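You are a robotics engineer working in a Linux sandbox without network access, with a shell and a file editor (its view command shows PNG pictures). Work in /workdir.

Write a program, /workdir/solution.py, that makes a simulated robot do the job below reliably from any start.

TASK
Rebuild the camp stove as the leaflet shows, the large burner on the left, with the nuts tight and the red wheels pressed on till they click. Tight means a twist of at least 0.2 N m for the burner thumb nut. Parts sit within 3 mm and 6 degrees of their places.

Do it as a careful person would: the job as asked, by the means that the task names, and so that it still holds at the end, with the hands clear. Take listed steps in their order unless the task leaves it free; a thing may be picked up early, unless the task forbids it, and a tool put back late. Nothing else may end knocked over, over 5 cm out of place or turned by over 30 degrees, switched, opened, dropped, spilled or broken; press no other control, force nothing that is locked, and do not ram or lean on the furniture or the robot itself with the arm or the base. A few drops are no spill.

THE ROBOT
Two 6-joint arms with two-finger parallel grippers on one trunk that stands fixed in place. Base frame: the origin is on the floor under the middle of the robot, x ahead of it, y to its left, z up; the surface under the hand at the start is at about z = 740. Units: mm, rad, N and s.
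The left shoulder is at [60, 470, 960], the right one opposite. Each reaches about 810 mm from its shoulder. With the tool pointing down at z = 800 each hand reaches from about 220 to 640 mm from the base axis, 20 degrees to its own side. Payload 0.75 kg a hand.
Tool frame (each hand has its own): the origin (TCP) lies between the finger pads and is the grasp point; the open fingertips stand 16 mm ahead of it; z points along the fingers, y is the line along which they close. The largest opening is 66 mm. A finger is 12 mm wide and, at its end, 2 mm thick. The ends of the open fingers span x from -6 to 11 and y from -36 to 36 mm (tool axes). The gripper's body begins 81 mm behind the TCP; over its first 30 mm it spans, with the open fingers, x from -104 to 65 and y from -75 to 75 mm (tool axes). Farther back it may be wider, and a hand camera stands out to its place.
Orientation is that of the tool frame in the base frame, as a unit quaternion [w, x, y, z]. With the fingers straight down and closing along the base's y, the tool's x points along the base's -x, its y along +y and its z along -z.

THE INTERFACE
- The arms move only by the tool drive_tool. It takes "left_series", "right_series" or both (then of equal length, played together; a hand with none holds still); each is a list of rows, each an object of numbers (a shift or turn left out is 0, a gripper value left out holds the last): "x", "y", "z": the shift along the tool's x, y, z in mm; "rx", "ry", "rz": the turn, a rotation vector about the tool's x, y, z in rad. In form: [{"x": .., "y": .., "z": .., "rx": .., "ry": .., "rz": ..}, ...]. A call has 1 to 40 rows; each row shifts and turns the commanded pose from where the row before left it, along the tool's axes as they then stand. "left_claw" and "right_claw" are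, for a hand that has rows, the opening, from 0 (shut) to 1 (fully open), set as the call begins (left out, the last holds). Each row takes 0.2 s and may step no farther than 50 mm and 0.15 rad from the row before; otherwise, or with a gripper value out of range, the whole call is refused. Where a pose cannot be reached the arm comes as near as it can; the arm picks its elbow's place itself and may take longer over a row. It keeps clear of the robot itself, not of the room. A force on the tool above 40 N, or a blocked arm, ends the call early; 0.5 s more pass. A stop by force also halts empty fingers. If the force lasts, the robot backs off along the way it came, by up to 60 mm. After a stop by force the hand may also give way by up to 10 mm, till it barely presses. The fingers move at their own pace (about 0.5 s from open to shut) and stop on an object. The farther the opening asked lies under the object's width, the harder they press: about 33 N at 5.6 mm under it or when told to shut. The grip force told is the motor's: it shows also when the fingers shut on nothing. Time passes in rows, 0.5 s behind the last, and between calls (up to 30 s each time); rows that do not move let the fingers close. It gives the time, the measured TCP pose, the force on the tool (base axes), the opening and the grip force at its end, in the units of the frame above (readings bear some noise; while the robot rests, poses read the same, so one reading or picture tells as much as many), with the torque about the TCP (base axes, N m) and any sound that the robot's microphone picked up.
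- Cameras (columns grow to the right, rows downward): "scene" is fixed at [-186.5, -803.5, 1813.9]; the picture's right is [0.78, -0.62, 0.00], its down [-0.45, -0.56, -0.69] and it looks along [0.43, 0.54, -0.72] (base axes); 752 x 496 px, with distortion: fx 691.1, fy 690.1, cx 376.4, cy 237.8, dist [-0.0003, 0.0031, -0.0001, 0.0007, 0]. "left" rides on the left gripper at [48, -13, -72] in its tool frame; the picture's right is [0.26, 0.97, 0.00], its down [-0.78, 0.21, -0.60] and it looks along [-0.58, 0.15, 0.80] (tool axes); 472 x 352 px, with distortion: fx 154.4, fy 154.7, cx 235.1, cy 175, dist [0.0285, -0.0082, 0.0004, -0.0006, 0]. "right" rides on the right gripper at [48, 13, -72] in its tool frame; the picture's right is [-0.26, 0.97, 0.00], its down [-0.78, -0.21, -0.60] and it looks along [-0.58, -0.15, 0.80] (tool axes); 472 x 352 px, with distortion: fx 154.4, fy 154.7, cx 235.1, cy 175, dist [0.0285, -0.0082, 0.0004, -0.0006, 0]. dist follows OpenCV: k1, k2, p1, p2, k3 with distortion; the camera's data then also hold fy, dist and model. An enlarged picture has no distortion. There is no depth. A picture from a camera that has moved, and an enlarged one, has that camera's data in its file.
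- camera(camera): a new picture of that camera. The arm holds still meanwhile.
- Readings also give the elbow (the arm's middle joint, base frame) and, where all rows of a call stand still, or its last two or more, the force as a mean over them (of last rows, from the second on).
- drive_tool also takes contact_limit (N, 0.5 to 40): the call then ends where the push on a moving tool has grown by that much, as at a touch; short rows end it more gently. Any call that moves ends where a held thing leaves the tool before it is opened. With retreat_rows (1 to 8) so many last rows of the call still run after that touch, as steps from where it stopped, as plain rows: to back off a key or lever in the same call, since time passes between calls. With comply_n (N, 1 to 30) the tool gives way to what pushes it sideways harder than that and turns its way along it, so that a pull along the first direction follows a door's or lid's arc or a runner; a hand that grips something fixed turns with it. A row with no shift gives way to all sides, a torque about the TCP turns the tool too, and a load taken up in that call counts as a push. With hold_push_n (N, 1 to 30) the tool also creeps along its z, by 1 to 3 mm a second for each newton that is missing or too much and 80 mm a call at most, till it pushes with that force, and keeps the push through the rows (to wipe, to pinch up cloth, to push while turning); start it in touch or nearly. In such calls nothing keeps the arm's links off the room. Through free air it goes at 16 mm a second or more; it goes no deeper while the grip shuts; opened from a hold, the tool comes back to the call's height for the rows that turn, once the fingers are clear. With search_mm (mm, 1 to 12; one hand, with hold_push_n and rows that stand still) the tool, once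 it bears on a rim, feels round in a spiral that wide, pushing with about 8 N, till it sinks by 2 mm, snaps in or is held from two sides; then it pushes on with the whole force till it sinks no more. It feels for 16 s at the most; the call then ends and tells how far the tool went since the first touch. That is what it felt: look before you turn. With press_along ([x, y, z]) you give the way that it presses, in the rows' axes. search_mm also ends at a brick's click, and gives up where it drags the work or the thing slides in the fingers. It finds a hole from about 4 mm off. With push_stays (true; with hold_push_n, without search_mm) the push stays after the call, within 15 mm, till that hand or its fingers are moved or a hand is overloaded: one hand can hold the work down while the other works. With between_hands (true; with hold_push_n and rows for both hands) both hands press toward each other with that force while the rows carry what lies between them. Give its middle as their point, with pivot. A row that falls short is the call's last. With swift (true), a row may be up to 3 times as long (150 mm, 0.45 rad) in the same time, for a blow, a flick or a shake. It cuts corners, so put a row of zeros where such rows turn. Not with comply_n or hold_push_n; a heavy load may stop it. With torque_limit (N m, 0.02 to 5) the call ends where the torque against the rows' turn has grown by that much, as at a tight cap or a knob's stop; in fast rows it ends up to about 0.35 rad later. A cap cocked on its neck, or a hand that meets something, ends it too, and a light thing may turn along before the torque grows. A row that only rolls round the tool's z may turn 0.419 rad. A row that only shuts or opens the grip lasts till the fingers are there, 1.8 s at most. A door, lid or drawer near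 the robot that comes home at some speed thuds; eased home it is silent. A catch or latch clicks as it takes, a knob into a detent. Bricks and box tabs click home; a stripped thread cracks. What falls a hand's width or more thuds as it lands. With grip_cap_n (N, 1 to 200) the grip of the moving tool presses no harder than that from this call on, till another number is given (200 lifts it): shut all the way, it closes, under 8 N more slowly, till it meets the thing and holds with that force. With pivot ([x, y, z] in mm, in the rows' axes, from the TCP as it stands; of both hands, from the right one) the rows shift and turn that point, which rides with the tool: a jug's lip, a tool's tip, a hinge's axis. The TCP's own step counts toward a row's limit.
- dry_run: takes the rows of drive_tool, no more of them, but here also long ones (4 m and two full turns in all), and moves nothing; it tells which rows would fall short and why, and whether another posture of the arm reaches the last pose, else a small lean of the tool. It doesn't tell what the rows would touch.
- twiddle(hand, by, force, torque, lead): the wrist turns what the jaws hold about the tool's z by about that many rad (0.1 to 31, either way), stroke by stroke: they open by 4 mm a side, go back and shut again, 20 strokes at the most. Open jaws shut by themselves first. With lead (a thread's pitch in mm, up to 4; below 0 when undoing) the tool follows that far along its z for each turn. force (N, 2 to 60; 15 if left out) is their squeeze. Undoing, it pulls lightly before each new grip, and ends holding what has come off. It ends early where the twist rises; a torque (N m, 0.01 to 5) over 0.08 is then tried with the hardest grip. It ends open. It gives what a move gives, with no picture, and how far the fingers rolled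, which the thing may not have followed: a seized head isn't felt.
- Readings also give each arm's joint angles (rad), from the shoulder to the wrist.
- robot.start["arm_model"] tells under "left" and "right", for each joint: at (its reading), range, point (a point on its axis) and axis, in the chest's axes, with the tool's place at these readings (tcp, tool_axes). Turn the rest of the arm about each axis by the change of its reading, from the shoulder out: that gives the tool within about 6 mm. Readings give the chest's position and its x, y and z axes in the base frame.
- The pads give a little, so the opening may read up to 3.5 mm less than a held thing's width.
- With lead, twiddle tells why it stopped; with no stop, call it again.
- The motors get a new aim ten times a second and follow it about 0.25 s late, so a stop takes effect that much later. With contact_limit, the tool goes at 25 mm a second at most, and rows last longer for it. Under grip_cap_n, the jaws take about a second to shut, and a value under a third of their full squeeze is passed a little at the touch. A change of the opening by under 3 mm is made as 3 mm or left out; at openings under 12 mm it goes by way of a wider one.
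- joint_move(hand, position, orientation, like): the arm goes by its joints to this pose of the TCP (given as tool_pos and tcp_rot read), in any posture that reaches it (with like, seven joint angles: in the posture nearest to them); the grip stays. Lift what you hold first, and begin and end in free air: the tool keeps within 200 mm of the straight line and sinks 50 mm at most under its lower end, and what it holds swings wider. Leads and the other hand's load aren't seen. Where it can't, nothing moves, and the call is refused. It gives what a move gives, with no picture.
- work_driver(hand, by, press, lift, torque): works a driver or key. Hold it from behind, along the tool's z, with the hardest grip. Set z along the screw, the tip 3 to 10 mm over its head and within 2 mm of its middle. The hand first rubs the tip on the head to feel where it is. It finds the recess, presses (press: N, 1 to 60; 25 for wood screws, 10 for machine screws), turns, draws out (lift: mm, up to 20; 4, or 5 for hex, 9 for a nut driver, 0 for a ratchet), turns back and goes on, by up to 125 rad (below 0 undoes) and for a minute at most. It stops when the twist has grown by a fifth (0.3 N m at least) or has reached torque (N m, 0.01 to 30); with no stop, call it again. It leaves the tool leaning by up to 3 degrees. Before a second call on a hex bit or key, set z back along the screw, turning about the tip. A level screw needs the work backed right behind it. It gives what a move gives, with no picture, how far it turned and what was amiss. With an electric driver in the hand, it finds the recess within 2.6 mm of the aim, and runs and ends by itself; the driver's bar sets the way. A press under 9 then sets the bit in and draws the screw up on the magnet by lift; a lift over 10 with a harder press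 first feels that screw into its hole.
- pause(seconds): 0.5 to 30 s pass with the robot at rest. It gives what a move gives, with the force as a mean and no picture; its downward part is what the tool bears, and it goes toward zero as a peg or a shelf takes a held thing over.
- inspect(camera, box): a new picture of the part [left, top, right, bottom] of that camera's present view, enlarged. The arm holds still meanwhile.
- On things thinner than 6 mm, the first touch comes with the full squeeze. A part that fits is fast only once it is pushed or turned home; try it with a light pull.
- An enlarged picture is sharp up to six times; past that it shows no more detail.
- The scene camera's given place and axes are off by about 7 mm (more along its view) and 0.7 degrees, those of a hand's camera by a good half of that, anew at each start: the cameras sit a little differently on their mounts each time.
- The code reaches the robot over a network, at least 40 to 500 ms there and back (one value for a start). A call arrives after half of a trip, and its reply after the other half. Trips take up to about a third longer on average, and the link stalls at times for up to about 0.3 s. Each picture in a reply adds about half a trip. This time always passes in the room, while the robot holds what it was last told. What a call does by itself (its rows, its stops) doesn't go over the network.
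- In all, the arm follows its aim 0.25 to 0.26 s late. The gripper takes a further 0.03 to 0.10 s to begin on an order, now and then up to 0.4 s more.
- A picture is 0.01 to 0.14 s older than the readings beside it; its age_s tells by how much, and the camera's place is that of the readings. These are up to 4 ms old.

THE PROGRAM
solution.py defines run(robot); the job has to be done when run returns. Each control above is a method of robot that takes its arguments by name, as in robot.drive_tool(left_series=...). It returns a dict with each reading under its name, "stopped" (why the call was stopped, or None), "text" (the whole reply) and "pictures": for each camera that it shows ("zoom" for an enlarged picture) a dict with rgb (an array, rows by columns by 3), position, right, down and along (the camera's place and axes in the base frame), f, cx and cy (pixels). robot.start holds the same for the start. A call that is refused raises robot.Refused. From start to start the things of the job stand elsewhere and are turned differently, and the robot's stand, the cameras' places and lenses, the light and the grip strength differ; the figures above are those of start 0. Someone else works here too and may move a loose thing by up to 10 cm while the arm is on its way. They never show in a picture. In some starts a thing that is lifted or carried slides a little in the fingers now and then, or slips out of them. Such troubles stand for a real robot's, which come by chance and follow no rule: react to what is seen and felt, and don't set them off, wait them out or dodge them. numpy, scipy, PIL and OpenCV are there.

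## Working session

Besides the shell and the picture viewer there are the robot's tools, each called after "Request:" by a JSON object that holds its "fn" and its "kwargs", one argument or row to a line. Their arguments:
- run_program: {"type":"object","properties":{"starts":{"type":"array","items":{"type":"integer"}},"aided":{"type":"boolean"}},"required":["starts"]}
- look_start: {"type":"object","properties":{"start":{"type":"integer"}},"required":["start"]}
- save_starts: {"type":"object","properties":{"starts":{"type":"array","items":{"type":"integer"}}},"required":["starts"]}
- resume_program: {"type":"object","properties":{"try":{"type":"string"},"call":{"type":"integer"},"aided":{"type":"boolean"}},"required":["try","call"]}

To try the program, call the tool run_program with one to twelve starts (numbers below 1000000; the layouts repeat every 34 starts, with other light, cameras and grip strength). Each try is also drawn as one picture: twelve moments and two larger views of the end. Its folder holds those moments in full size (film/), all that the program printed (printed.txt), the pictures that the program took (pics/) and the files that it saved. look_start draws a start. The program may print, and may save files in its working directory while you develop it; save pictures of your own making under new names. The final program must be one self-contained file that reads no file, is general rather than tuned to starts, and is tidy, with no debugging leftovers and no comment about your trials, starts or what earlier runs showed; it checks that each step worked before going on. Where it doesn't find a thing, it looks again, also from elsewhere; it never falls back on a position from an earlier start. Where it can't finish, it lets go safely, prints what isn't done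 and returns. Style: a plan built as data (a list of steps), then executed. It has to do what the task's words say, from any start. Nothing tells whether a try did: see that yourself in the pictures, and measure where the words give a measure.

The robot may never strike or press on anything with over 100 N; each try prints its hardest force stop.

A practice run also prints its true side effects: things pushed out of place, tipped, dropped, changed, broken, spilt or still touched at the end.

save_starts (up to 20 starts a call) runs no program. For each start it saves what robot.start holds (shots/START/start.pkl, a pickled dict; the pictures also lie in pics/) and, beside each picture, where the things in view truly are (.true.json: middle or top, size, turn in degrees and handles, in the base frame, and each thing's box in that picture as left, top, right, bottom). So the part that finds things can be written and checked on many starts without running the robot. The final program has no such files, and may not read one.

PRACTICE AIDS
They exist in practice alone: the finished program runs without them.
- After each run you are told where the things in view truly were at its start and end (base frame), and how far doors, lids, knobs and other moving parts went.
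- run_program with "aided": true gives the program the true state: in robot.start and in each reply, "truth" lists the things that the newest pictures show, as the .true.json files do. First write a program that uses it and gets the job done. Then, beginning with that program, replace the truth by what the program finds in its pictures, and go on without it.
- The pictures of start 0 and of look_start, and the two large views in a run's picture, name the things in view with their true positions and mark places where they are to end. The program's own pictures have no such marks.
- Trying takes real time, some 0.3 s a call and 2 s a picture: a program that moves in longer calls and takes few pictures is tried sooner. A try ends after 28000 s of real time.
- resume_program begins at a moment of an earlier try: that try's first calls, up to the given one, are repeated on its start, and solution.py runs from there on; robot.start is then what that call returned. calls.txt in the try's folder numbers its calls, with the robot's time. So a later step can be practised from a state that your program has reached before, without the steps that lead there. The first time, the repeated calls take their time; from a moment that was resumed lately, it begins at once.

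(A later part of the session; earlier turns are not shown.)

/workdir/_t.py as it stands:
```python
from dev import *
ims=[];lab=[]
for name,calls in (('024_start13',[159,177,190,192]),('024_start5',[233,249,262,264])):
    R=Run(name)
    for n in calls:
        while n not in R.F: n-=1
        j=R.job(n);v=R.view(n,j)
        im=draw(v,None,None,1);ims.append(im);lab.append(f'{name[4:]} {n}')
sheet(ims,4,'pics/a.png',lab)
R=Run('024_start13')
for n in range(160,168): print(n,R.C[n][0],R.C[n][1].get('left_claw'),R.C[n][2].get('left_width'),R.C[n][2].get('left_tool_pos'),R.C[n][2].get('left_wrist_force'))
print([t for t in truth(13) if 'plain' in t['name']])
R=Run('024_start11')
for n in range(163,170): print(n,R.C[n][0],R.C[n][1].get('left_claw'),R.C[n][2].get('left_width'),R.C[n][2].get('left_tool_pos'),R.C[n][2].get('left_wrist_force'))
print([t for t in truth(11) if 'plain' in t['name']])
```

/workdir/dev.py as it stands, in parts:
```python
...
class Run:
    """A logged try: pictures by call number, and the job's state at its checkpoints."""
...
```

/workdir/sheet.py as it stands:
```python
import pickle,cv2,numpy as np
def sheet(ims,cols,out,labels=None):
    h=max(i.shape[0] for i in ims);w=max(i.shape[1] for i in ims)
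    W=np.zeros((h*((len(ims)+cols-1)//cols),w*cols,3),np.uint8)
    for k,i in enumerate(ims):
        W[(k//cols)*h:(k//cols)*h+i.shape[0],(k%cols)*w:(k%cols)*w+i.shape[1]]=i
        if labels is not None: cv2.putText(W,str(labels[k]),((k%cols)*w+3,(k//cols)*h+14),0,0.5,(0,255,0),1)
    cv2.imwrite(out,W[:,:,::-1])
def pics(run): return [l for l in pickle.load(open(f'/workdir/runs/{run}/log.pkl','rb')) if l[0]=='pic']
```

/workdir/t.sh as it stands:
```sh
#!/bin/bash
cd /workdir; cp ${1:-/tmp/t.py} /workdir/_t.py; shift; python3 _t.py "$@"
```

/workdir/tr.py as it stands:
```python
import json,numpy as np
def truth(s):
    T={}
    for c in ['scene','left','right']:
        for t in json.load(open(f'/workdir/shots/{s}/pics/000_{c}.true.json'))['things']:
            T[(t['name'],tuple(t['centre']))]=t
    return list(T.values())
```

View /workdir/pics/a.png

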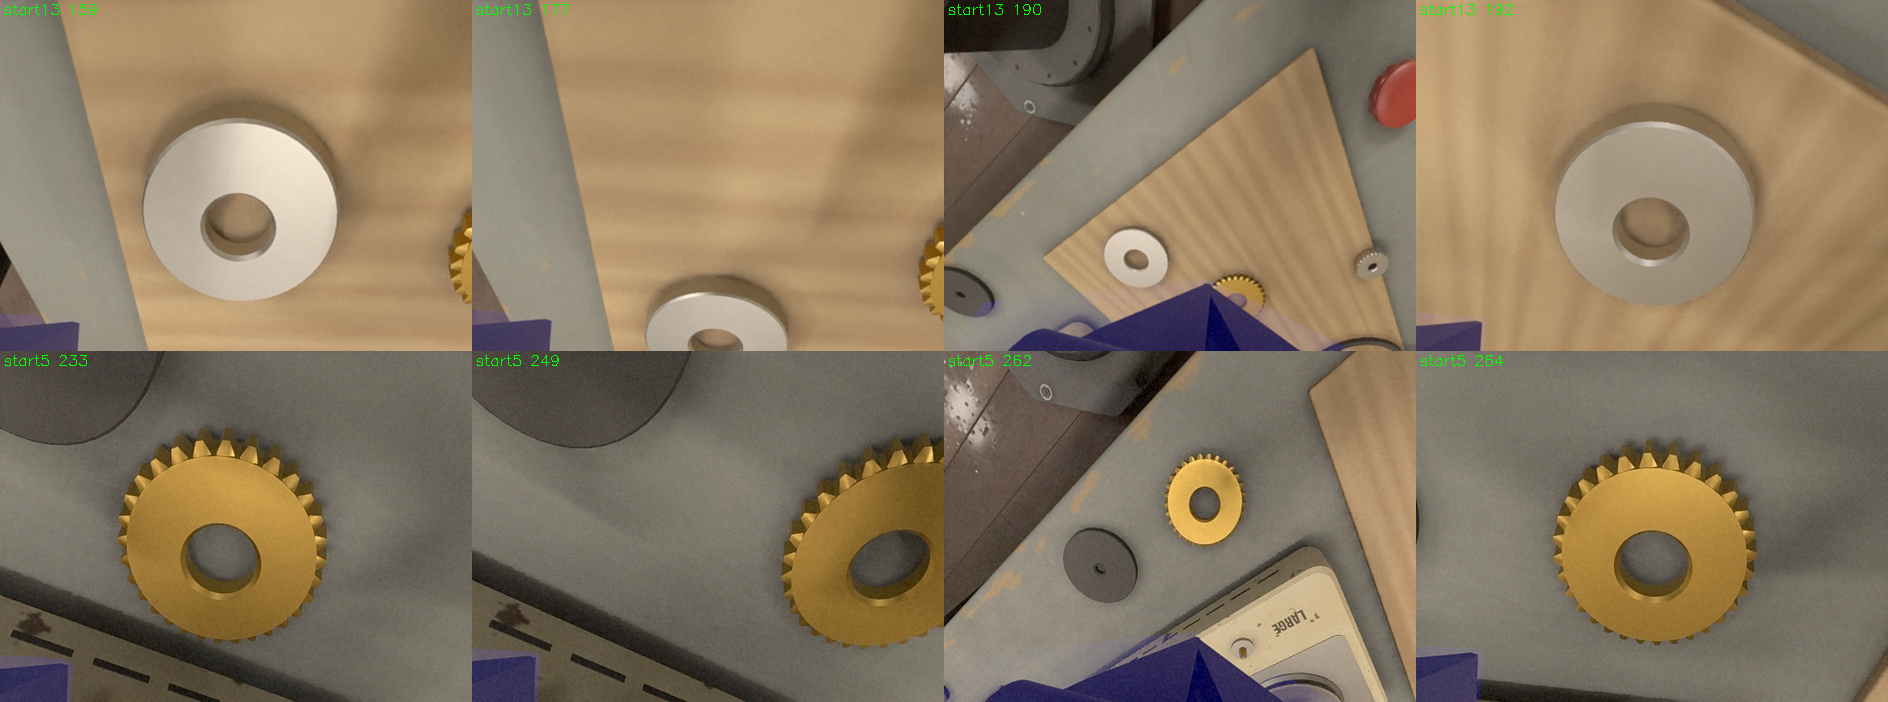

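```bash
cd /workdir; cat > /tmp/t.py <<'E'
from dev import *
np.set_printoptions(precision=3)
for nm,ns in (('024_start11',range(640,652)),('024_start5',range(673,681))):
  R=Run(nm);M={m[1]:m for m in R.K['moves']}
  for n in ns:
    c=R.C[n]
    if n in M: print(n,len(c[1]['right_series']),c[1].get('right_claw'),c[2]['right_tool_pos'],c[2]['right_width'],c[2]['right_wrist_force'],M[n][3],(1e3*(M[n][2]-M[n][3])).round())
    else: print(n,c[0])
E
./t.sh
```

```text
640 20 None [531.5, -55.2, 859.6] 39.4 [-17.4, -11.3, -0.8] [ 0.588  1.063  0.557  0.442  1.368 -1.326] [ -4.   1. -34.   5.  13.   1.]
641 5 None [530.8, -56.2, 856.8] 39.4 [-10.0, -6.3, 1.1] [ 0.586  1.073  0.546  0.445  1.381 -1.331] [ -2.  -8. -15.   3.   2.   6.]
642 3 0.0 [531.5, -56.2, 856.8] 23.5 [-15.0, -8.8, -0.2] [ 0.585  1.07   0.554  0.447  1.372 -1.329] [ -1.  -5. -22.   2.  10.   4.]
643 8 None [529.0, -53.8, 859.1] 23.4 [9.3, 6.9, 2.2] [ 0.686  0.77   1.135  0.181  0.768 -0.45 ] [  3. -44.   1.  -6. -13.   8.]
644 8 None [529.4, -51.0, 861.9] 23.4 [-11.9, -12.3, 1.8] [ 0.831  0.826  1.028 -0.419  0.915  0.84 ] [  3.  -8. -11.  -6.  -2.   5.]
645 5 None [530.0, -50.9, 862.9] 23.4 [-13.6, -15.4, 0.5] [ 0.879  1.019  0.656 -0.515  1.293  1.277] [  4.  -3. -24.  -7.   8.   7.]
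646 3 0.5909090909090909 [530.5, -50.0, 863.0] 39.4 [3.2, 3.1, 2.3] [ 0.881  1.025  0.646 -0.521  1.296  1.285] [  2.  -9. -13.  -1.   5.  -1.]
647 20 None [531.7, -55.0, 859.7] 39.4 [-18.4, -11.1, -0.9] [ 0.588  1.058  0.567  0.441  1.36  -1.32 ] [ -4.   6. -43.   7.  21.  -4.]
648 inspect
649 5 None [533.3, -53.8, 863.8] 39.4 [-4.1, -1.5, 0.8] [ 0.588  1.064  0.543  0.443  1.37  -1.332] [ -4.  -7. -21.   6.  10.   1.]
650 3 0.0 [533.2, -53.5, 864.8] 0.0 [-18.4, -11.4, -0.7] [ 0.588  1.075  0.517  0.442  1.388 -1.33 ] [ -4. -18.   4.   7.  -8.  -2.]
651 pause
673 8 None [531.1, -99.2, 866.8] 23.3 [-11.6, -12.6, 3.7] [ 0.847  0.869  0.957 -0.616  1.2    1.49 ] [  5.  -2. -13.  -3.   0.   8.]
674 3 None [531.9, -99.7, 866.5] 23.3 [-11.8, -13.3, 2.1] [ 0.854  1.006  0.692 -0.603  1.434  1.629] [  4.   3. -27.   3.   9.   1.]
675 3 0.5909090909090909 [531.7, -99.4, 864.9] 39.4 [-7.5, -9.2, 1.5] [ 0.854  1.017  0.675 -0.6    1.446  1.63 ] [ 4. -8. -9. -0. -2.  1.]
676 25 None [535.7, -109.1, 859.5] 39.4 [-14.7, -6.6, 0.1] [ 0.484  0.983  0.732  0.521  1.399 -1.647] [ -2.   2. -30.   0.  13.  -1.]
677 inspect
678 5 None [534.2, -110.4, 850.2] 39.6 [-1.1, -0.2, 2.7] [ 0.482  0.99   0.749  0.526  1.387 -1.657] [-1. -9. -8.  2.  1.  0.]
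679 3 0.0 [532.8, -110.9, 850.4] 30.8 [2.8, -1.2, 7.5] [ 0.481  0.991  0.75   0.532  1.395 -1.654] [  1. -10.  -8.  -5.  -7.  -2.]
680 pause
```

```bash
cd /workdir; ls; wc -l src/*.py; cat build.py; cat ed.py; cat t.sh
```

```text
_e.py
_t.py
ba.py
build.py
cal1.py
cal2.py
cal3.py
cal4.py
cal5.py
cal6.py
cal7.py
dev.py
ed.py
ex
exp.py
fing.py
jn.py
jn2.py
kin.py
kp.py
lib0.py
mkcache.py
mont.py
old
pics
pm.py
pm2.py
prof.py
runs
sheet.py
shots
solution.py
src
start0
t.sh
tdiag.py
tfind.py
tplan.py
tr.py
wrap.py
zs.py
   84 src/a_geo.py
  308 src/b_view.py
  112 src/c_things.py
   62 src/d_chain.py
  251 src/e_arm.py
  125 src/f_find.py
  287 src/g_bench.py
  221 src/h_scout.py
  353 src/i_job.py
   38 src/z_run.py
 1841 total
import sys,glob,re,pickle
# build.py [dev|final|main.py] [RUN CALL]
mode=sys.argv[1] if len(sys.argv)>1 else 'dev'
src=''.join(open(f).read() for f in sorted(glob.glob('/workdir/src/[a-y]_*.py')))
if mode=='final':
    src+=open('/workdir/src/z_run.py').read()
    src=''.join(l for l in src.splitlines(True) if not l.rstrip().endswith('#dev'))
else:
    src+=open('/workdir/src/z_run.py' if mode=='dev' else mode).read()+open('/workdir/wrap.py').read()
    if len(sys.argv)>2:
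        C,K=pickle.load(open(sorted(glob.glob(f'/workdir/runs/{sys.argv[2]}*'))[0]+'/log.pkl','rb'))
        st={k:v for k,v in C[0][2].items() if k!='truth'}
        src+=f'_RESUME = ({pickle.dumps(st)!r}, {K["states"][int(sys.argv[3])]!r})\n'
compile(src,'solution.py','exec')
open('/workdir/solution.py','w').write(src)
print(len(src.splitlines()),'lines')
def sub(f,a,b):
    f='/workdir/src/'+f if not f.startswith('/') else f
    s=open(f).read();assert s.count(a)==1,(f,a,s.count(a));open(f,'w').write(s.replace(a,b))
def cut(f,a,b,new):
    f='/workdir/src/'+f if not f.startswith('/') else f
    s=open(f).read();assert s.count(a)==1,(f,a,s.count(a));i=s.index(a);j=s.index(b,i) if b else len(s);open(f,'w').write(s[:i]+new+s[j:])
#!/bin/bash
cd /workdir; cp ${1:-/tmp/t.py} /workdir/_t.py; shift; python3 _t.py "$@"
```

```bash
cd /workdir; cat src/a_geo.py src/b_view.py src/c_things.py
```

```text
import collections
import copy
import functools

import cv2
import numpy as np
from scipy.optimize import least_squares
from scipy.spatial.transform import Rotation

UP = np.array([0.0, 0.0, 1.0])


# ---------------------------------------------------------------- geometry

def turn(vector):
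    """Rotation matrix of a rotation vector."""
    return cv2.Rodrigues(np.asarray(vector, float))[0]


def turn_vector(matrix):
    return Rotation.from_matrix(matrix).as_rotvec()


def unit(v):
    v = np.asarray(v, float)
    return v / (np.linalg.norm(v, axis=-1, keepdims=True) + 1e-12)


def length(v):
    return float(np.linalg.norm(v))


def wrap(angle, period=2 * np.pi):
    return (angle + period / 2) % period - period / 2


def frame(rotation=None, origin=(0, 0, 0)):
    """A 4 x 4 pose."""
    pose = np.eye(4)
    if rotation is not None:
        pose[:3, :3] = rotation
    pose[:3, 3] = origin
    return pose


def inverse(pose):
    return frame(pose[:3, :3].T, -pose[:3, :3].T @ pose[:3, 3])


def place(pose, points):
    return np.asarray(points, float) @ pose[:3, :3].T + pose[:3, 3]


def shifted(pose, shift):
    return frame(pose[:3, :3], pose[:3, 3] + shift)


def nudged(pose, step):
    """The pose after a shift and a turn along its own axes."""
    return pose @ frame(turn(step[3:]), step[:3])


def step_between(a, b):
    """Shift and turn, along the axes of a, that lead from pose a to pose b."""
    d = inverse(a) @ b
    return np.r_[d[:3, 3], turn_vector(d[:3, :3])]


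def shortest_turn(a, b):
    """The smallest rotation that takes direction a to direction b."""
    axis = np.cross(a, b)
    return turn(unit(axis) * np.arctan2(length(axis), a @ b))


def angle_between(a, b):
    return float(np.arctan2(length(np.cross(a, b)), a @ b))


def yaw_of(pose):
    return float(np.arctan2(pose[1, 0], pose[0, 0]))


def upright(origin, yaw=0.0):
    return frame(turn([0, 0, yaw]), origin)


# ---------------------------------------------------------------- pictures and outline fitting

class View:
    """A picture with its lens and the pose of its camera."""

    def __init__(self, picture):
        self.rgb = picture["rgb"]
        self.height, self.width = self.rgb.shape[:2]
        self.f = np.array([picture["f"], picture.get("fy", picture["f"])])
        self.middle = np.array([picture["cx"], picture["cy"]])
        self.dist = np.asarray(picture.get("dist", np.zeros(5)), float)
        axes = np.array([picture["right"], picture["down"], picture["along"]]).T
        self.pose = frame(Rotation.from_matrix(axes).as_matrix(), picture["position"])
        self.told = self.pose
        self.free = np.ones((self.height, self.width), np.uint8)
        self.tones = cv2.GaussianBlur(np.sqrt(self.rgb.astype(np.float32) + 4), (0, 0), 0.7)
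        grain = cv2.Sobel(self.tones, cv2.CV_32F, 1, 0, scale=0.125)
        self.grain = max(float(np.percentile(np.linalg.norm(grain, axis=2), 30)), 0.01)

    def pixels(self, points):
        """Pixels of points given in the camera's frame."""
        depth = np.maximum(points[..., 2], 1e-3)
        x, y = np.clip(points[..., 0] / depth, -2.2, 2.2), np.clip(points[..., 1] / depth, -2.2, 2.2)
        k1, k2, p1, p2, _ = self.dist
        r2 = np.minimum(x * x + y * y, 4.5)
        gain = 1 + k1 * r2 + k2 * r2 * r2
        u = x * gain + 2 * p1 * x * y + p2 * (r2 + 2 * x * x)
        v = y * gain + p1 * (r2 + 2 * y * y) + 2 * p2 * x * y
        return np.stack([u, v], -1) * self.f + self.middle

    def project(self, points):
        return self.pixels(place(inverse(self.pose), points))

    def scale(self, point):
        """Pixels per millimetre at a point."""
        return self.f[0] / max(place(inverse(self.pose), point)[2], 30.0)

    def shows(self, uv, border=3):
        """Which pixels lie in the picture and are not covered."""
        u, v = np.rint(uv[..., 0]).astype(int), np.rint(uv[..., 1]).astype(int)
        inside = (u >= border) & (v >= border) & (u < self.width - border) & (v < self.height - border)
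        return inside & (self.free[np.clip(v, 0, self.height - 1), np.clip(u, 0, self.width - 1)] > 0)

    def colours(self, points):
        """Colours of those points that the picture shows."""
        uv = self.project(points)
        u, v = np.rint(uv[self.shows(uv)]).astype(int).T
        return self.rgb[v, u].astype(float)

    def cover(self, points, margin=2):
        """Blank out what lies behind the convex body that these points span."""
        points = place(inverse(self.pose), points)
        points = points[points[:, 2] > 3]
        if len(points) > 2:
            hull = cv2.convexHull(np.rint(self.pixels(points)).astype(np.int32))
            cv2.fillConvexPoly(self.free, hull, 0)
            cv2.polylines(self.free, [hull], True, 0, max(1, int(2 * margin)))

    def without(self, parts):
        """A copy of the view in which these parts are blanked out."""
        view = copy.copy(self)
        view.free = self.free.copy()
        for part in parts:
            view.cover(place(part.pose, part.kind.hull(1)))
        return view

    def edges(self, uv, normal, reach, keep=4):
        """Offsets and weights of the clearest edges along each normal."""
        steps = np.arange(-np.ceil(reach) - 1, np.ceil(reach) + 1.01, 0.5)
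        along = normal[:, ::-1] * [-1, 1]
        lines = []
        for side in (-1.5, 0.0, 1.5):
            at = ((uv + side * along)[:, None] + steps[None, :, None] * normal[:, None]).astype(np.float32)
            lines.append(cv2.remap(self.tones, at[..., 0], at[..., 1], cv2.INTER_CUBIC,
                                   borderMode=cv2.BORDER_REPLICATE))
        mean = sum(lines) / 3
        slope = np.linalg.norm(mean[:, 2:] - mean[:, :-2], axis=2)
        sideways = np.linalg.norm(lines[2] - lines[0], axis=2)[:, 2:-2] / 3
        before, peak, after = slope[:, :-2], slope[:, 1:-1], slope[:, 2:]
        offset = steps[2:-2] + 0.25 * (before - after) / np.minimum(before - 2 * peak + after, -1e-6)
        clear = np.maximum(peak - 1.5 * sideways - 1.5 * self.grain, 0) * (peak > before) * (peak >= after)
        clear = clear * self.shows(at[:, 2:-2] - 1.5 * along[:, None], 1)
        best = np.argsort(-clear, axis=1)[:, :keep]
        clear = np.take_along_axis(clear, best, 1)
        return np.take_along_axis(offset, best, 1), clear / (clear + 0.08 + 2 * self.grain)


def edge_field(tones, grain):
    """Edge strength (0 to 1) as the size of a complex number, with twice the normal's angle as its phase."""
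    dx, dy = (cv2.Sobel(tones, cv2.CV_32F, *order, scale=0.125) for order in ((1, 0), (0, 1)))
    doubled = (dx * dx - dy * dy).sum(2) + 2j * (dx * dy).sum(2)
    size = np.abs(doubled) + 1e-9
    clear = np.maximum(np.sqrt(size) - 1.5 * grain, 0)
    return doubled / size * clear / (clear + 0.08 + 2 * grain)


def trace(view, outline, pose):
    """The part of an outline that a view shows: its points, pixels, normals and weights."""
    points, tangents, weights = outline
    local = inverse(view.pose) @ pose
    seen = place(local, points)
    uv = view.pixels(seen)
    along = unit(view.pixels(place(local, points + 0.05 * tangents)) - uv)
    keep = view.shows(uv) & (seen[:, 2] > 10)
    return points[keep], uv[keep], along[keep][:, ::-1] * [1, -1], weights[keep]


def outline_in(view, shape, pose):
    return shape.outline(place(inverse(pose), view.pose[:3, 3]))


class Fit:
    """A fitted pose, the share of the outline that was found, how many points were sought, the covariance."""

    def __init__(self, pose, score=0.0, count=0, cov=None):
        self.pose, self.score, self.count, self.cov = pose, score, count, cov


def fit(sights, guess, spread, blur, anchor=None):
    """Fit one pose so that each (view, shape) pair's outline lies on the picture's edges.

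    spread says how far (mm and rad, along the shape's axes) the pose may lie from the anchor;
    blur is the distance in mm over which edges attract at first.
    """
    pose, anchor = guess, guess if anchor is None else anchor
    prior = np.diag(1 / np.asarray(spread, float) ** 2)
    scales = [view.scale(guess[:3, 3]) for view, _ in sights]
    finest = max(0.7 / max(scales), 0.15)
    rounds = max(2, int(np.log(max(blur / finest, 1)) / 0.35) + 1)
    for k, reach in enumerate(np.r_[np.geomspace(max(blur, finest), finest, rounds), finest]):
        if k in (0, rounds - 1):
            outlines = [outline_in(view, shape, pose) for view, shape in sights]
        rows = []
        for (view, _), outline, scale in zip(sights, outlines, scales):
            points, uv, normal, weights = trace(view, outline, pose)
            if len(points):
                sigma = max(0.7, reach * scale)
                offset, clear = view.edges(uv, normal, 2.5 * sigma + 1)
                moved = np.stack([view.project(place(pose @ probe, points)) for probe in PROBES], 2)
                jacobian = ((moved - uv[..., None]) * normal[..., None]).sum(1) / PROBE_SIZES
                rows.append((jacobian / sigma, offset / sigma, clear, weights))
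        if sum(len(row[3]) for row in rows) < 12:
            return Fit(guess)
        jacobian, offset, clear, weights = (np.concatenate(column) for column in zip(*rows))
        astray, step = step_between(anchor, pose), np.zeros(6)
        for _ in range(4):
            miss = offset - (jacobian @ step)[:, None]
            pull = clear * np.exp(-0.5 * miss ** 2)
            share = 0.5 * weights[:, None] * pull / (pull.sum(1, keepdims=True) + 0.1)
            normal_matrix = (jacobian.T * share.sum(1)) @ jacobian + prior
            step = np.linalg.solve(normal_matrix, jacobian.T @ (share * offset).sum(1) - prior @ astray)
        pose = nudged(pose, step)
    found = (clear * np.exp(-0.25 * miss ** 2)).max(1)
    return Fit(pose, float(found @ weights / weights.sum()), len(weights), np.linalg.inv(normal_matrix))


PROBE_SIZES = np.array([0.1, 0.1, 0.1, 0.001, 0.001, 0.001])
PROBES = [nudged(np.eye(4), step) for step in np.diag(PROBE_SIZES)]


def likeliest(view, shape, groups, slack, keep):
    """The few poses whose outlines best meet the picture's edges, give or take slack (mm).

    The poses come in groups that lie close enough together to share one outline.
    """
    field = edge_field(view.tones, view.grain)
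    field = cv2.GaussianBlur(field.real, (0, 0), 1.0) + 1j * cv2.GaussianBlur(field.imag, (0, 0), 1.0)
    size = max(1.0, slack * view.scale(groups[0][len(groups[0]) // 2][:3, 3]))
    disc = cv2.getStructuringElement(cv2.MORPH_ELLIPSE, (2 * int(0.7 * size) + 1,) * 2)
    maps = np.array([cv2.GaussianBlur(cv2.dilate((field * np.exp(-1j * k * np.pi / 4)).real * view.free, disc),
                                      (0, 0), 0.4 * size) for k in range(8)])
    maps = maps - 0.7 * np.roll(maps, 4, axis=0)
    ranked = []
    for poses in groups:
        points, tangents, weights = outline_in(view, shape, poses[len(poses) // 2])
        every = slice(None, None, max(1, len(points) // 130))
        local = (inverse(view.pose) @ np.array(poses)).transpose(0, 2, 1)
        uv, ahead = (view.pixels(p[every] @ local[:, :3, :3] + local[:, 3:, :3]) for p in (points, points + tangents))
        angle = np.arctan2(*(ahead - uv).transpose(2, 0, 1))
        u, v = np.clip(np.rint(uv), 0, [view.width - 1, view.height - 1]).astype(int).transpose(2, 0, 1)
        scores = (maps[np.rint(-angle * 8 / np.pi).astype(int) % 8, v, u] * view.shows(uv)) @ weights[every]
        ranked += [(scores[k] / weights[every].sum(), poses[k]) for k in np.argsort(-scores)[:4 * keep]]
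    chosen = []
    for _, pose in sorted(ranked, key=lambda entry: -entry[0]):
        apart = [np.abs(place(pose, points[::9]) - place(other, points[::9])).max() for other in chosen]
        if len(chosen) < keep and min(apart, default=np.inf) > 1.8 * slack:
            chosen.append(pose)
    return chosen


def best_fit(fits):
    return max(fits, key=lambda found: found.score * found.count ** 0.3)


# ---------------------------------------------------------------- shapes

def circle(radius, height, count=24):
    a = np.linspace(0, 2 * np.pi, count, endpoint=False)
    return np.c_[radius * np.cos(a), radius * np.sin(a), height + 0 * a]


class Lathe:
    """A turned body: its (radius, height) profile, with a weight for the edge at each corner."""

    GRID = 4

    def __init__(self, profile, at=(0, 0, 0), pitch=2.5):
        profile = np.array(profile, float)
        self.at, self.profile, self.pitch = np.array(at, float), profile, pitch
        self.radius, self.top = profile[:, 0].max(), profile[:, 1].max()
        self.solid = np.zeros((int(self.top * self.GRID) + 3, int(self.radius * self.GRID) + 3), np.uint8)
        cv2.fillPoly(self.solid, [np.rint(profile[:, :2] * self.GRID * 16).astype(np.int32)], 1, shift=4)
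        self.solid = cv2.erode(self.solid, np.ones((3, 3), np.uint8))
        rings = []
        for radius, height, weight in profile:
            if weight > 0:
                ring = circle(radius, height, max(16, int(2 * np.pi * radius / pitch)))
                rings.append(np.c_[ring, unit(np.cross(UP, ring)), np.full(len(ring), weight)])
        self.rings = np.vstack(rings)

    def curves(self, eye):
        rows = [self.rings]
        eye = eye - self.at
        for (r0, z0, _), (r1, z1, _) in zip(self.profile[:-1], self.profile[1:]):
            if abs(r0 - r1) < 0.01 and z1 - z0 > 8 and length(eye[:2]) > 1.5 * r0:
                z = np.linspace(z0 + 1, z1 - 1, int((z1 - z0) / self.pitch) + 1)
                for side in (-1, 1):
                    a = np.arctan2(eye[1], eye[0]) + side * np.arccos(r0 / length(eye[:2]))
                    rows.append(np.c_[r0 * np.cos(a) + 0 * z, r0 * np.sin(a) + 0 * z, z,
                                      0 * z, 0 * z, 1 + 0 * z, 1 + 0 * z])
        rows = np.vstack(rows)
        return rows[:, :3] + self.at, rows[:, 3:6], rows[:, 6]

    def hides(self, points, eye):
        """Which points this body hides from the eye."""
        start, way = points - self.at, unit(eye - points)
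        rise = np.where(np.abs(way[:, 2]) < 1e-3, 1e-3, way[:, 2])
        ends = np.sort(np.c_[-start[:, 2], self.top - start[:, 2]] / rise[:, None], axis=1)
        nearest = -(start[:, :2] * way[:, :2]).sum(1) / np.maximum((way[:, :2] ** 2).sum(1), 1e-6)
        chord = self.radius / np.maximum(np.linalg.norm(way[:, :2], axis=1), 1e-3)
        first = np.maximum(np.maximum(ends[:, 0], nearest - chord), 0.3)
        last = np.minimum(ends[:, 1], nearest + chord)
        near = (last > first) & (np.linalg.norm(start[:, :2] + nearest[:, None] * way[:, :2], axis=1) < self.radius)
        far = first[near, None] + (last - first)[near, None] * np.linspace(0, 1, 20) ** 1.5
        ray = start[near, None] + far[..., None] * way[near, None]
        row = np.clip(np.rint(ray[..., 2] * self.GRID), -1, self.solid.shape[0] - 1).astype(int)
        column = np.minimum(np.rint(np.hypot(ray[..., 0], ray[..., 1]) * self.GRID), self.solid.shape[1] - 1)
        near[near] = self.solid[row, column.astype(int)].any(1)
        return near


class Lines:
    """Straight edges, given as (from, to) pairs; they hide nothing."""

    def __init__(self, segments, weight=1.0, pitch=4.0):
        rows = []
        for a, b in np.array(segments, float):
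            count = max(1, int(length(b - a) / pitch))
            along = (np.arange(count)[:, None] + 0.5) / count
            rows.append(np.c_[a + along * (b - a), np.tile(unit(b - a), (count, 1))])
        self.rows, self.weight = np.vstack(rows), weight

    def curves(self, eye):
        return self.rows[:, :3], self.rows[:, 3:], np.full(len(self.rows), self.weight)

    def hides(self, points, eye):
        return np.zeros(len(points), bool)


class Block(Lines):
    """A box between two corners, in the axes of a pose."""

    def __init__(self, pose, low, high, weight=1.0):
        self.back, self.corners = inverse(pose), np.array([low, high], float)
        ends = [np.roll([[0, a, b], [1, a, b]], axis, 1) for axis in range(3) for a in (0, 1) for b in (0, 1)]
        super().__init__([place(pose, self.corners[end, range(3)]) for end in ends], weight, 3.0)

    def hides(self, points, eye):
        start = place(self.back, points)
        way = place(self.back, eye) - start + 1e-9
        crossings = np.sort(((self.corners + [[0.2], [-0.2]])[:, None] - start) / way, axis=0)
        return np.maximum(crossings[0].max(1), 0) < crossings[1].min(1)


class Shape:
    """Bodies whose edges are sought, and further bodies that only hide them."""

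    def __init__(self, bodies, screens=()):
        self.bodies, self.screens = list(bodies), list(screens)

    def outline(self, eye):
        points, tangents, weights = (np.concatenate(c) for c in zip(*(b.curves(eye) for b in self.bodies)))
        seen = np.ones(len(points), bool)
        for body in self.bodies + self.screens:
            seen[seen] = ~body.hides(points[seen], eye)
        return points[seen], tangents[seen], weights[seen]


def rounded_box(x0, x1, y0, y1, corner, z):
    """Edges of a level rectangle with rounded corners."""
    points = []
    for k, (x, y) in enumerate([(x1 - corner, y1 - corner), (x0 + corner, y1 - corner),
                                (x0 + corner, y0 + corner), (x1 - corner, y0 + corner)]):
        for a in (k + np.linspace(0, 1, 5 if corner else 1)) * np.pi / 2:
            points.append((x + corner * np.cos(a), y + corner * np.sin(a), z))
    return list(zip(points, points[1:] + points[:1]))


# ---------------------------------------------------------------- the things of the job
# The stove's frame lies on top of its body, midway between the posts; x leads to the small burner, y to the back.

TABLE, BOARD, STOVE_TOP = 740.0, 748.0, 787.5
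BURNER_X = {"large": -80.0, "small": 80.0}
SPINDLE_Y = -90.0
POST_TOP, STUD_TOP, SPINDLE_TOP = 41.0, 57.5, 15.0

POST = [(0, 0, 0), (48.9, 0, .7), (48.9, 2.5, .5), (45.9, 5.4, 1), (8.8, 5.4, 1), (8.8, 37.4, .5), (6.5, 40.8, .3),
        (2.9, 40.8, .5), (2.9, 55.4, .5), (1.4, 57.4, .3), (0, 57.4, 0)]
SPINDLE = [(0, 0, 0), (8.9, 0, .5), (8.9, 3.8, 1), (2.85, 3.8, 1), (2.85, 12.4, .5), (1.35, 14.8, .5), (0, 14.8, 0)]
STOVE_BODIES = [Lines(rounded_box(-150.2, 150.2, -60.1, 68.2, 8, 0)),
                Lines(rounded_box(-27.8, 27.8, -101.35, -78.7, 0, 0), pitch=3),
                Lines(rounded_box(-160, 160, -118, 77.8, 13.7, -3.2), 0.5),
                *(Lathe(POST, (x, 0, 0)) for x in BURNER_X.values()),
                *(Lathe(SPINDLE, (x, SPINDLE_Y, 0)) for x in BURNER_X.values())]


class Kind:
    """A kind of part. Its frame lies in the middle of its underside."""

    def __init__(self, name, colour, profile, face, circles, grip=None, grip_height=1.0, extras=()):
        self.name, self.colour, self.profile, self.extras = name, colour, profile, extras
        self.radius = max(corner[0] for corner in profile)
        self.height = max([corner[1] for corner in profile] + [high[2] for _, _, high in extras])
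        self.face = face
        self.count = 1 if name.startswith(("large", "small")) and "ribbed" not in name else 2
        self.circles = [(radius, 1 / len(circles)) for radius in circles]
        self.grip, self.grip_height = grip or 2 * self.radius, grip_height
        self.shape = Shape(self.bodies(np.eye(4)))
        self.solids = [circle(radius, height) for radius, height, _ in profile if height > 0]
        self.solids += [place(upright((0, 0, 0), yaw), [(x, y, high[2]) for x in (low[0], high[0]) for y in (low[1], high[1])])
                        for yaw, low, high in extras]

    def bodies(self, pose):
        return [Lathe(self.profile, pose[:3, 3], min(2.5, self.radius / 10)),
                *(Block(pose @ upright((0, 0, 0), yaw), low, high, 0.6) for yaw, low, high in self.extras)]

    def hull(self, margin=0.0):
        return np.vstack([circle(self.radius + margin, z) for z in (-margin, self.height + margin)])


def bored(radius, rim, bore, chamfer, height=8.0):
    """Profile of a disc with a chamfered bore, from the corners of its rim."""
    return [(bore + chamfer, 0, 0), *rim, (bore + chamfer, height, 1), (bore, height - chamfer, 1),
            (bore, chamfer, 1 if radius > 15 else 0), (bore + chamfer, 0, 0)]


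def burner_kinds(size, dish, ring, plate):
    """The parts of one burner; face is a (radius, height) on which the part's colour shows."""
    dish_rim = [(dish - 14, 0, 0), (dish, 5.8, .5), (dish, 7, 1), (dish - 1, 7, 0), (dish - 14, 2.3, 0),
                (16.6, 2.3, .5), (16.6, 11.4, .5), (16.1, 12, .5)]
    ribbed_rim = [(ring - 1, 0, .2), (ring - 1, 6.5, .1), (0.9 * ring, 8, 1)]
    plain_rim = [(ring, 0, .5), (ring, 7.5, .5), (ring - 0.3, 8, 1)]
    plate_rim = [(plate, 0, 1), (plate, 7.5, 1), (plate - 0.5, 8, .3)]
    return [Kind(f"{size} dish", "steel", bored(dish, dish_rim, 9.75, 1.2, 12), (dish - 12, 6), (dish, dish, 10), 33.2, 3.5),
            Kind(f"{size} ribbed ring", "brass", bored(ring, ribbed_rim, 9.75, 1.2), (ring / 2 + 4, 8), (ring - 1.5, 10)),
            Kind(f"{size} plain ring", "steel", bored(ring, plain_rim, 9.75, 1.2), (ring / 2 + 5, 8), (ring, ring, 10)),
            Kind(f"{size} plate", "black", bored(plate, plate_rim, 3.8, 1.4), (plate / 2 + 3, 8), (plate,))]


KINDS = {kind.name: kind for kind in [
    *burner_kinds("large", 46, 28, 29), *burner_kinds("small", 38, 21, 22),
    Kind("thumb nut", "steel", bored(12, [(12.4, 0.5, .3), (12.4, 11, .2), (11.8, 12, 1)], 3.25, 1.0, 12),
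         (7.5, 12), (11.8, 11.8, 3.8), 25, 3.0),
    Kind("red wheel", "red", [(0, 0, 0), (15.8, 0, .6), (15.8, 15.5, 1), (8, 17, 0), (0, 17, 0)], (8, 16), (15.8,), 32, 5.0),
    Kind("pan support", "black", [(50, 0, 1), (56, 0, 1), (56, 6.5, 1), (50, 6.5, 1), (50, 0, 0)], (53, 6.5), (50, 56), 7.3, 54.0,
         [(k * np.pi / 2, low, high) for k in range(4)
          for low, high in (((50.9, -3.7, 0), (55.7, 3.7, 66)), ((22.3, -3.7, 55.3), (55.7, 3.7, 66)))])]}


def finger_shape(opening):
    """The outer edges of both fingers, in the tool's frame."""
    edges = np.array([[(9.24, 0, 15.37), (-0.43, -0.12, 15.03)], [(-0.43, -0.12, 15.03), (-14.96, 3.9, -25)],
                      [(9.24, 1.82, 15.37), (16.3, 17.4, -20)]])
    return Shape([Lines((edges + [0, opening / 2, 0]) * [1, side, 1], pitch=2) for side in (-1, 1)])


def finger_hulls(opening):
    """Corners of a convex body round each finger, in the tool's frame."""
    corners = np.array([(-0.5, 0, 15.3), (9.3, 0, 15.5), (-0.5, 2, 15.3), (9.3, 2, 15.5), (21, 3, -22), (17, 18, -20),
                        (-13, 18, -20), (28, 5, -42), (26, 32, -42), (-24, 32, -45), (-27, 7, -60), (-27, 42, -78),
                        (26, 42, -78), (26, 7, -78)])
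    return [(corners + [0, opening / 2, 0]) * [1, side, 1] for side in (-1, 1)]


STOVE_RIM = np.array(rounded_box(-160, 160, -118, 77.8, 13.7, 0))[:, 0]
STOVE_HULL = np.vstack([STOVE_RIM, STOVE_RIM + (TABLE - STOVE_TOP) * UP])
GAS_INLET = np.array([(x, y, -12) for x in (100, 135) for y in (70, 88)], float)
STOVE_PAINT = np.array([(x, y, 0) for x in (-60, -50, -40, 40, 50, 60) for y in (-105, -90, -75)], float)

# The leaflet's frame lies in the middle of its lower edge; it leans back along x.
LEAFLET_CORNERS = np.array([(0, 212, 0), (0, -212, 0), (151, -212, 261.5), (151, 212, 261.5)], float)
LEAFLET_SHAPE = Shape([Lines(list(zip(LEAFLET_CORNERS, np.roll(LEAFLET_CORNERS, 1, 0))), pitch=8)])


def tint(colours, paint):
    """Redness, blueness and brightness of colours, measured against the stove's paint."""
    red, green, blue = np.moveaxis(np.log(colours / paint + 0.01), -1, 0)
    return red - green, blue - green, green


def looks(name, colours, paint):
    """How well (0 to 1) colours agree with a material."""
    red, blue, bright = tint(colours, paint)
    above = lambda value, limit, soft=0.04: np.clip(0.5 + (value - limit) / (2 * soft), 0, 1)
    grey = above(-red, -0.09) * above(blue, -0.05)
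    return {"red": above(red, 0.30) * above(blue, -0.3), "brass": above(-blue, 0.28, 0.08) * above(-red, -0.4),
            "steel": grey * above(bright, -1.1, 0.15), "black": grey * above(-bright, 0.72, 0.15),
            "wood": above(red, 0.04, 0.02) * above(-blue, -0.02, 0.02) * above(blue, -0.4)}[name]
```

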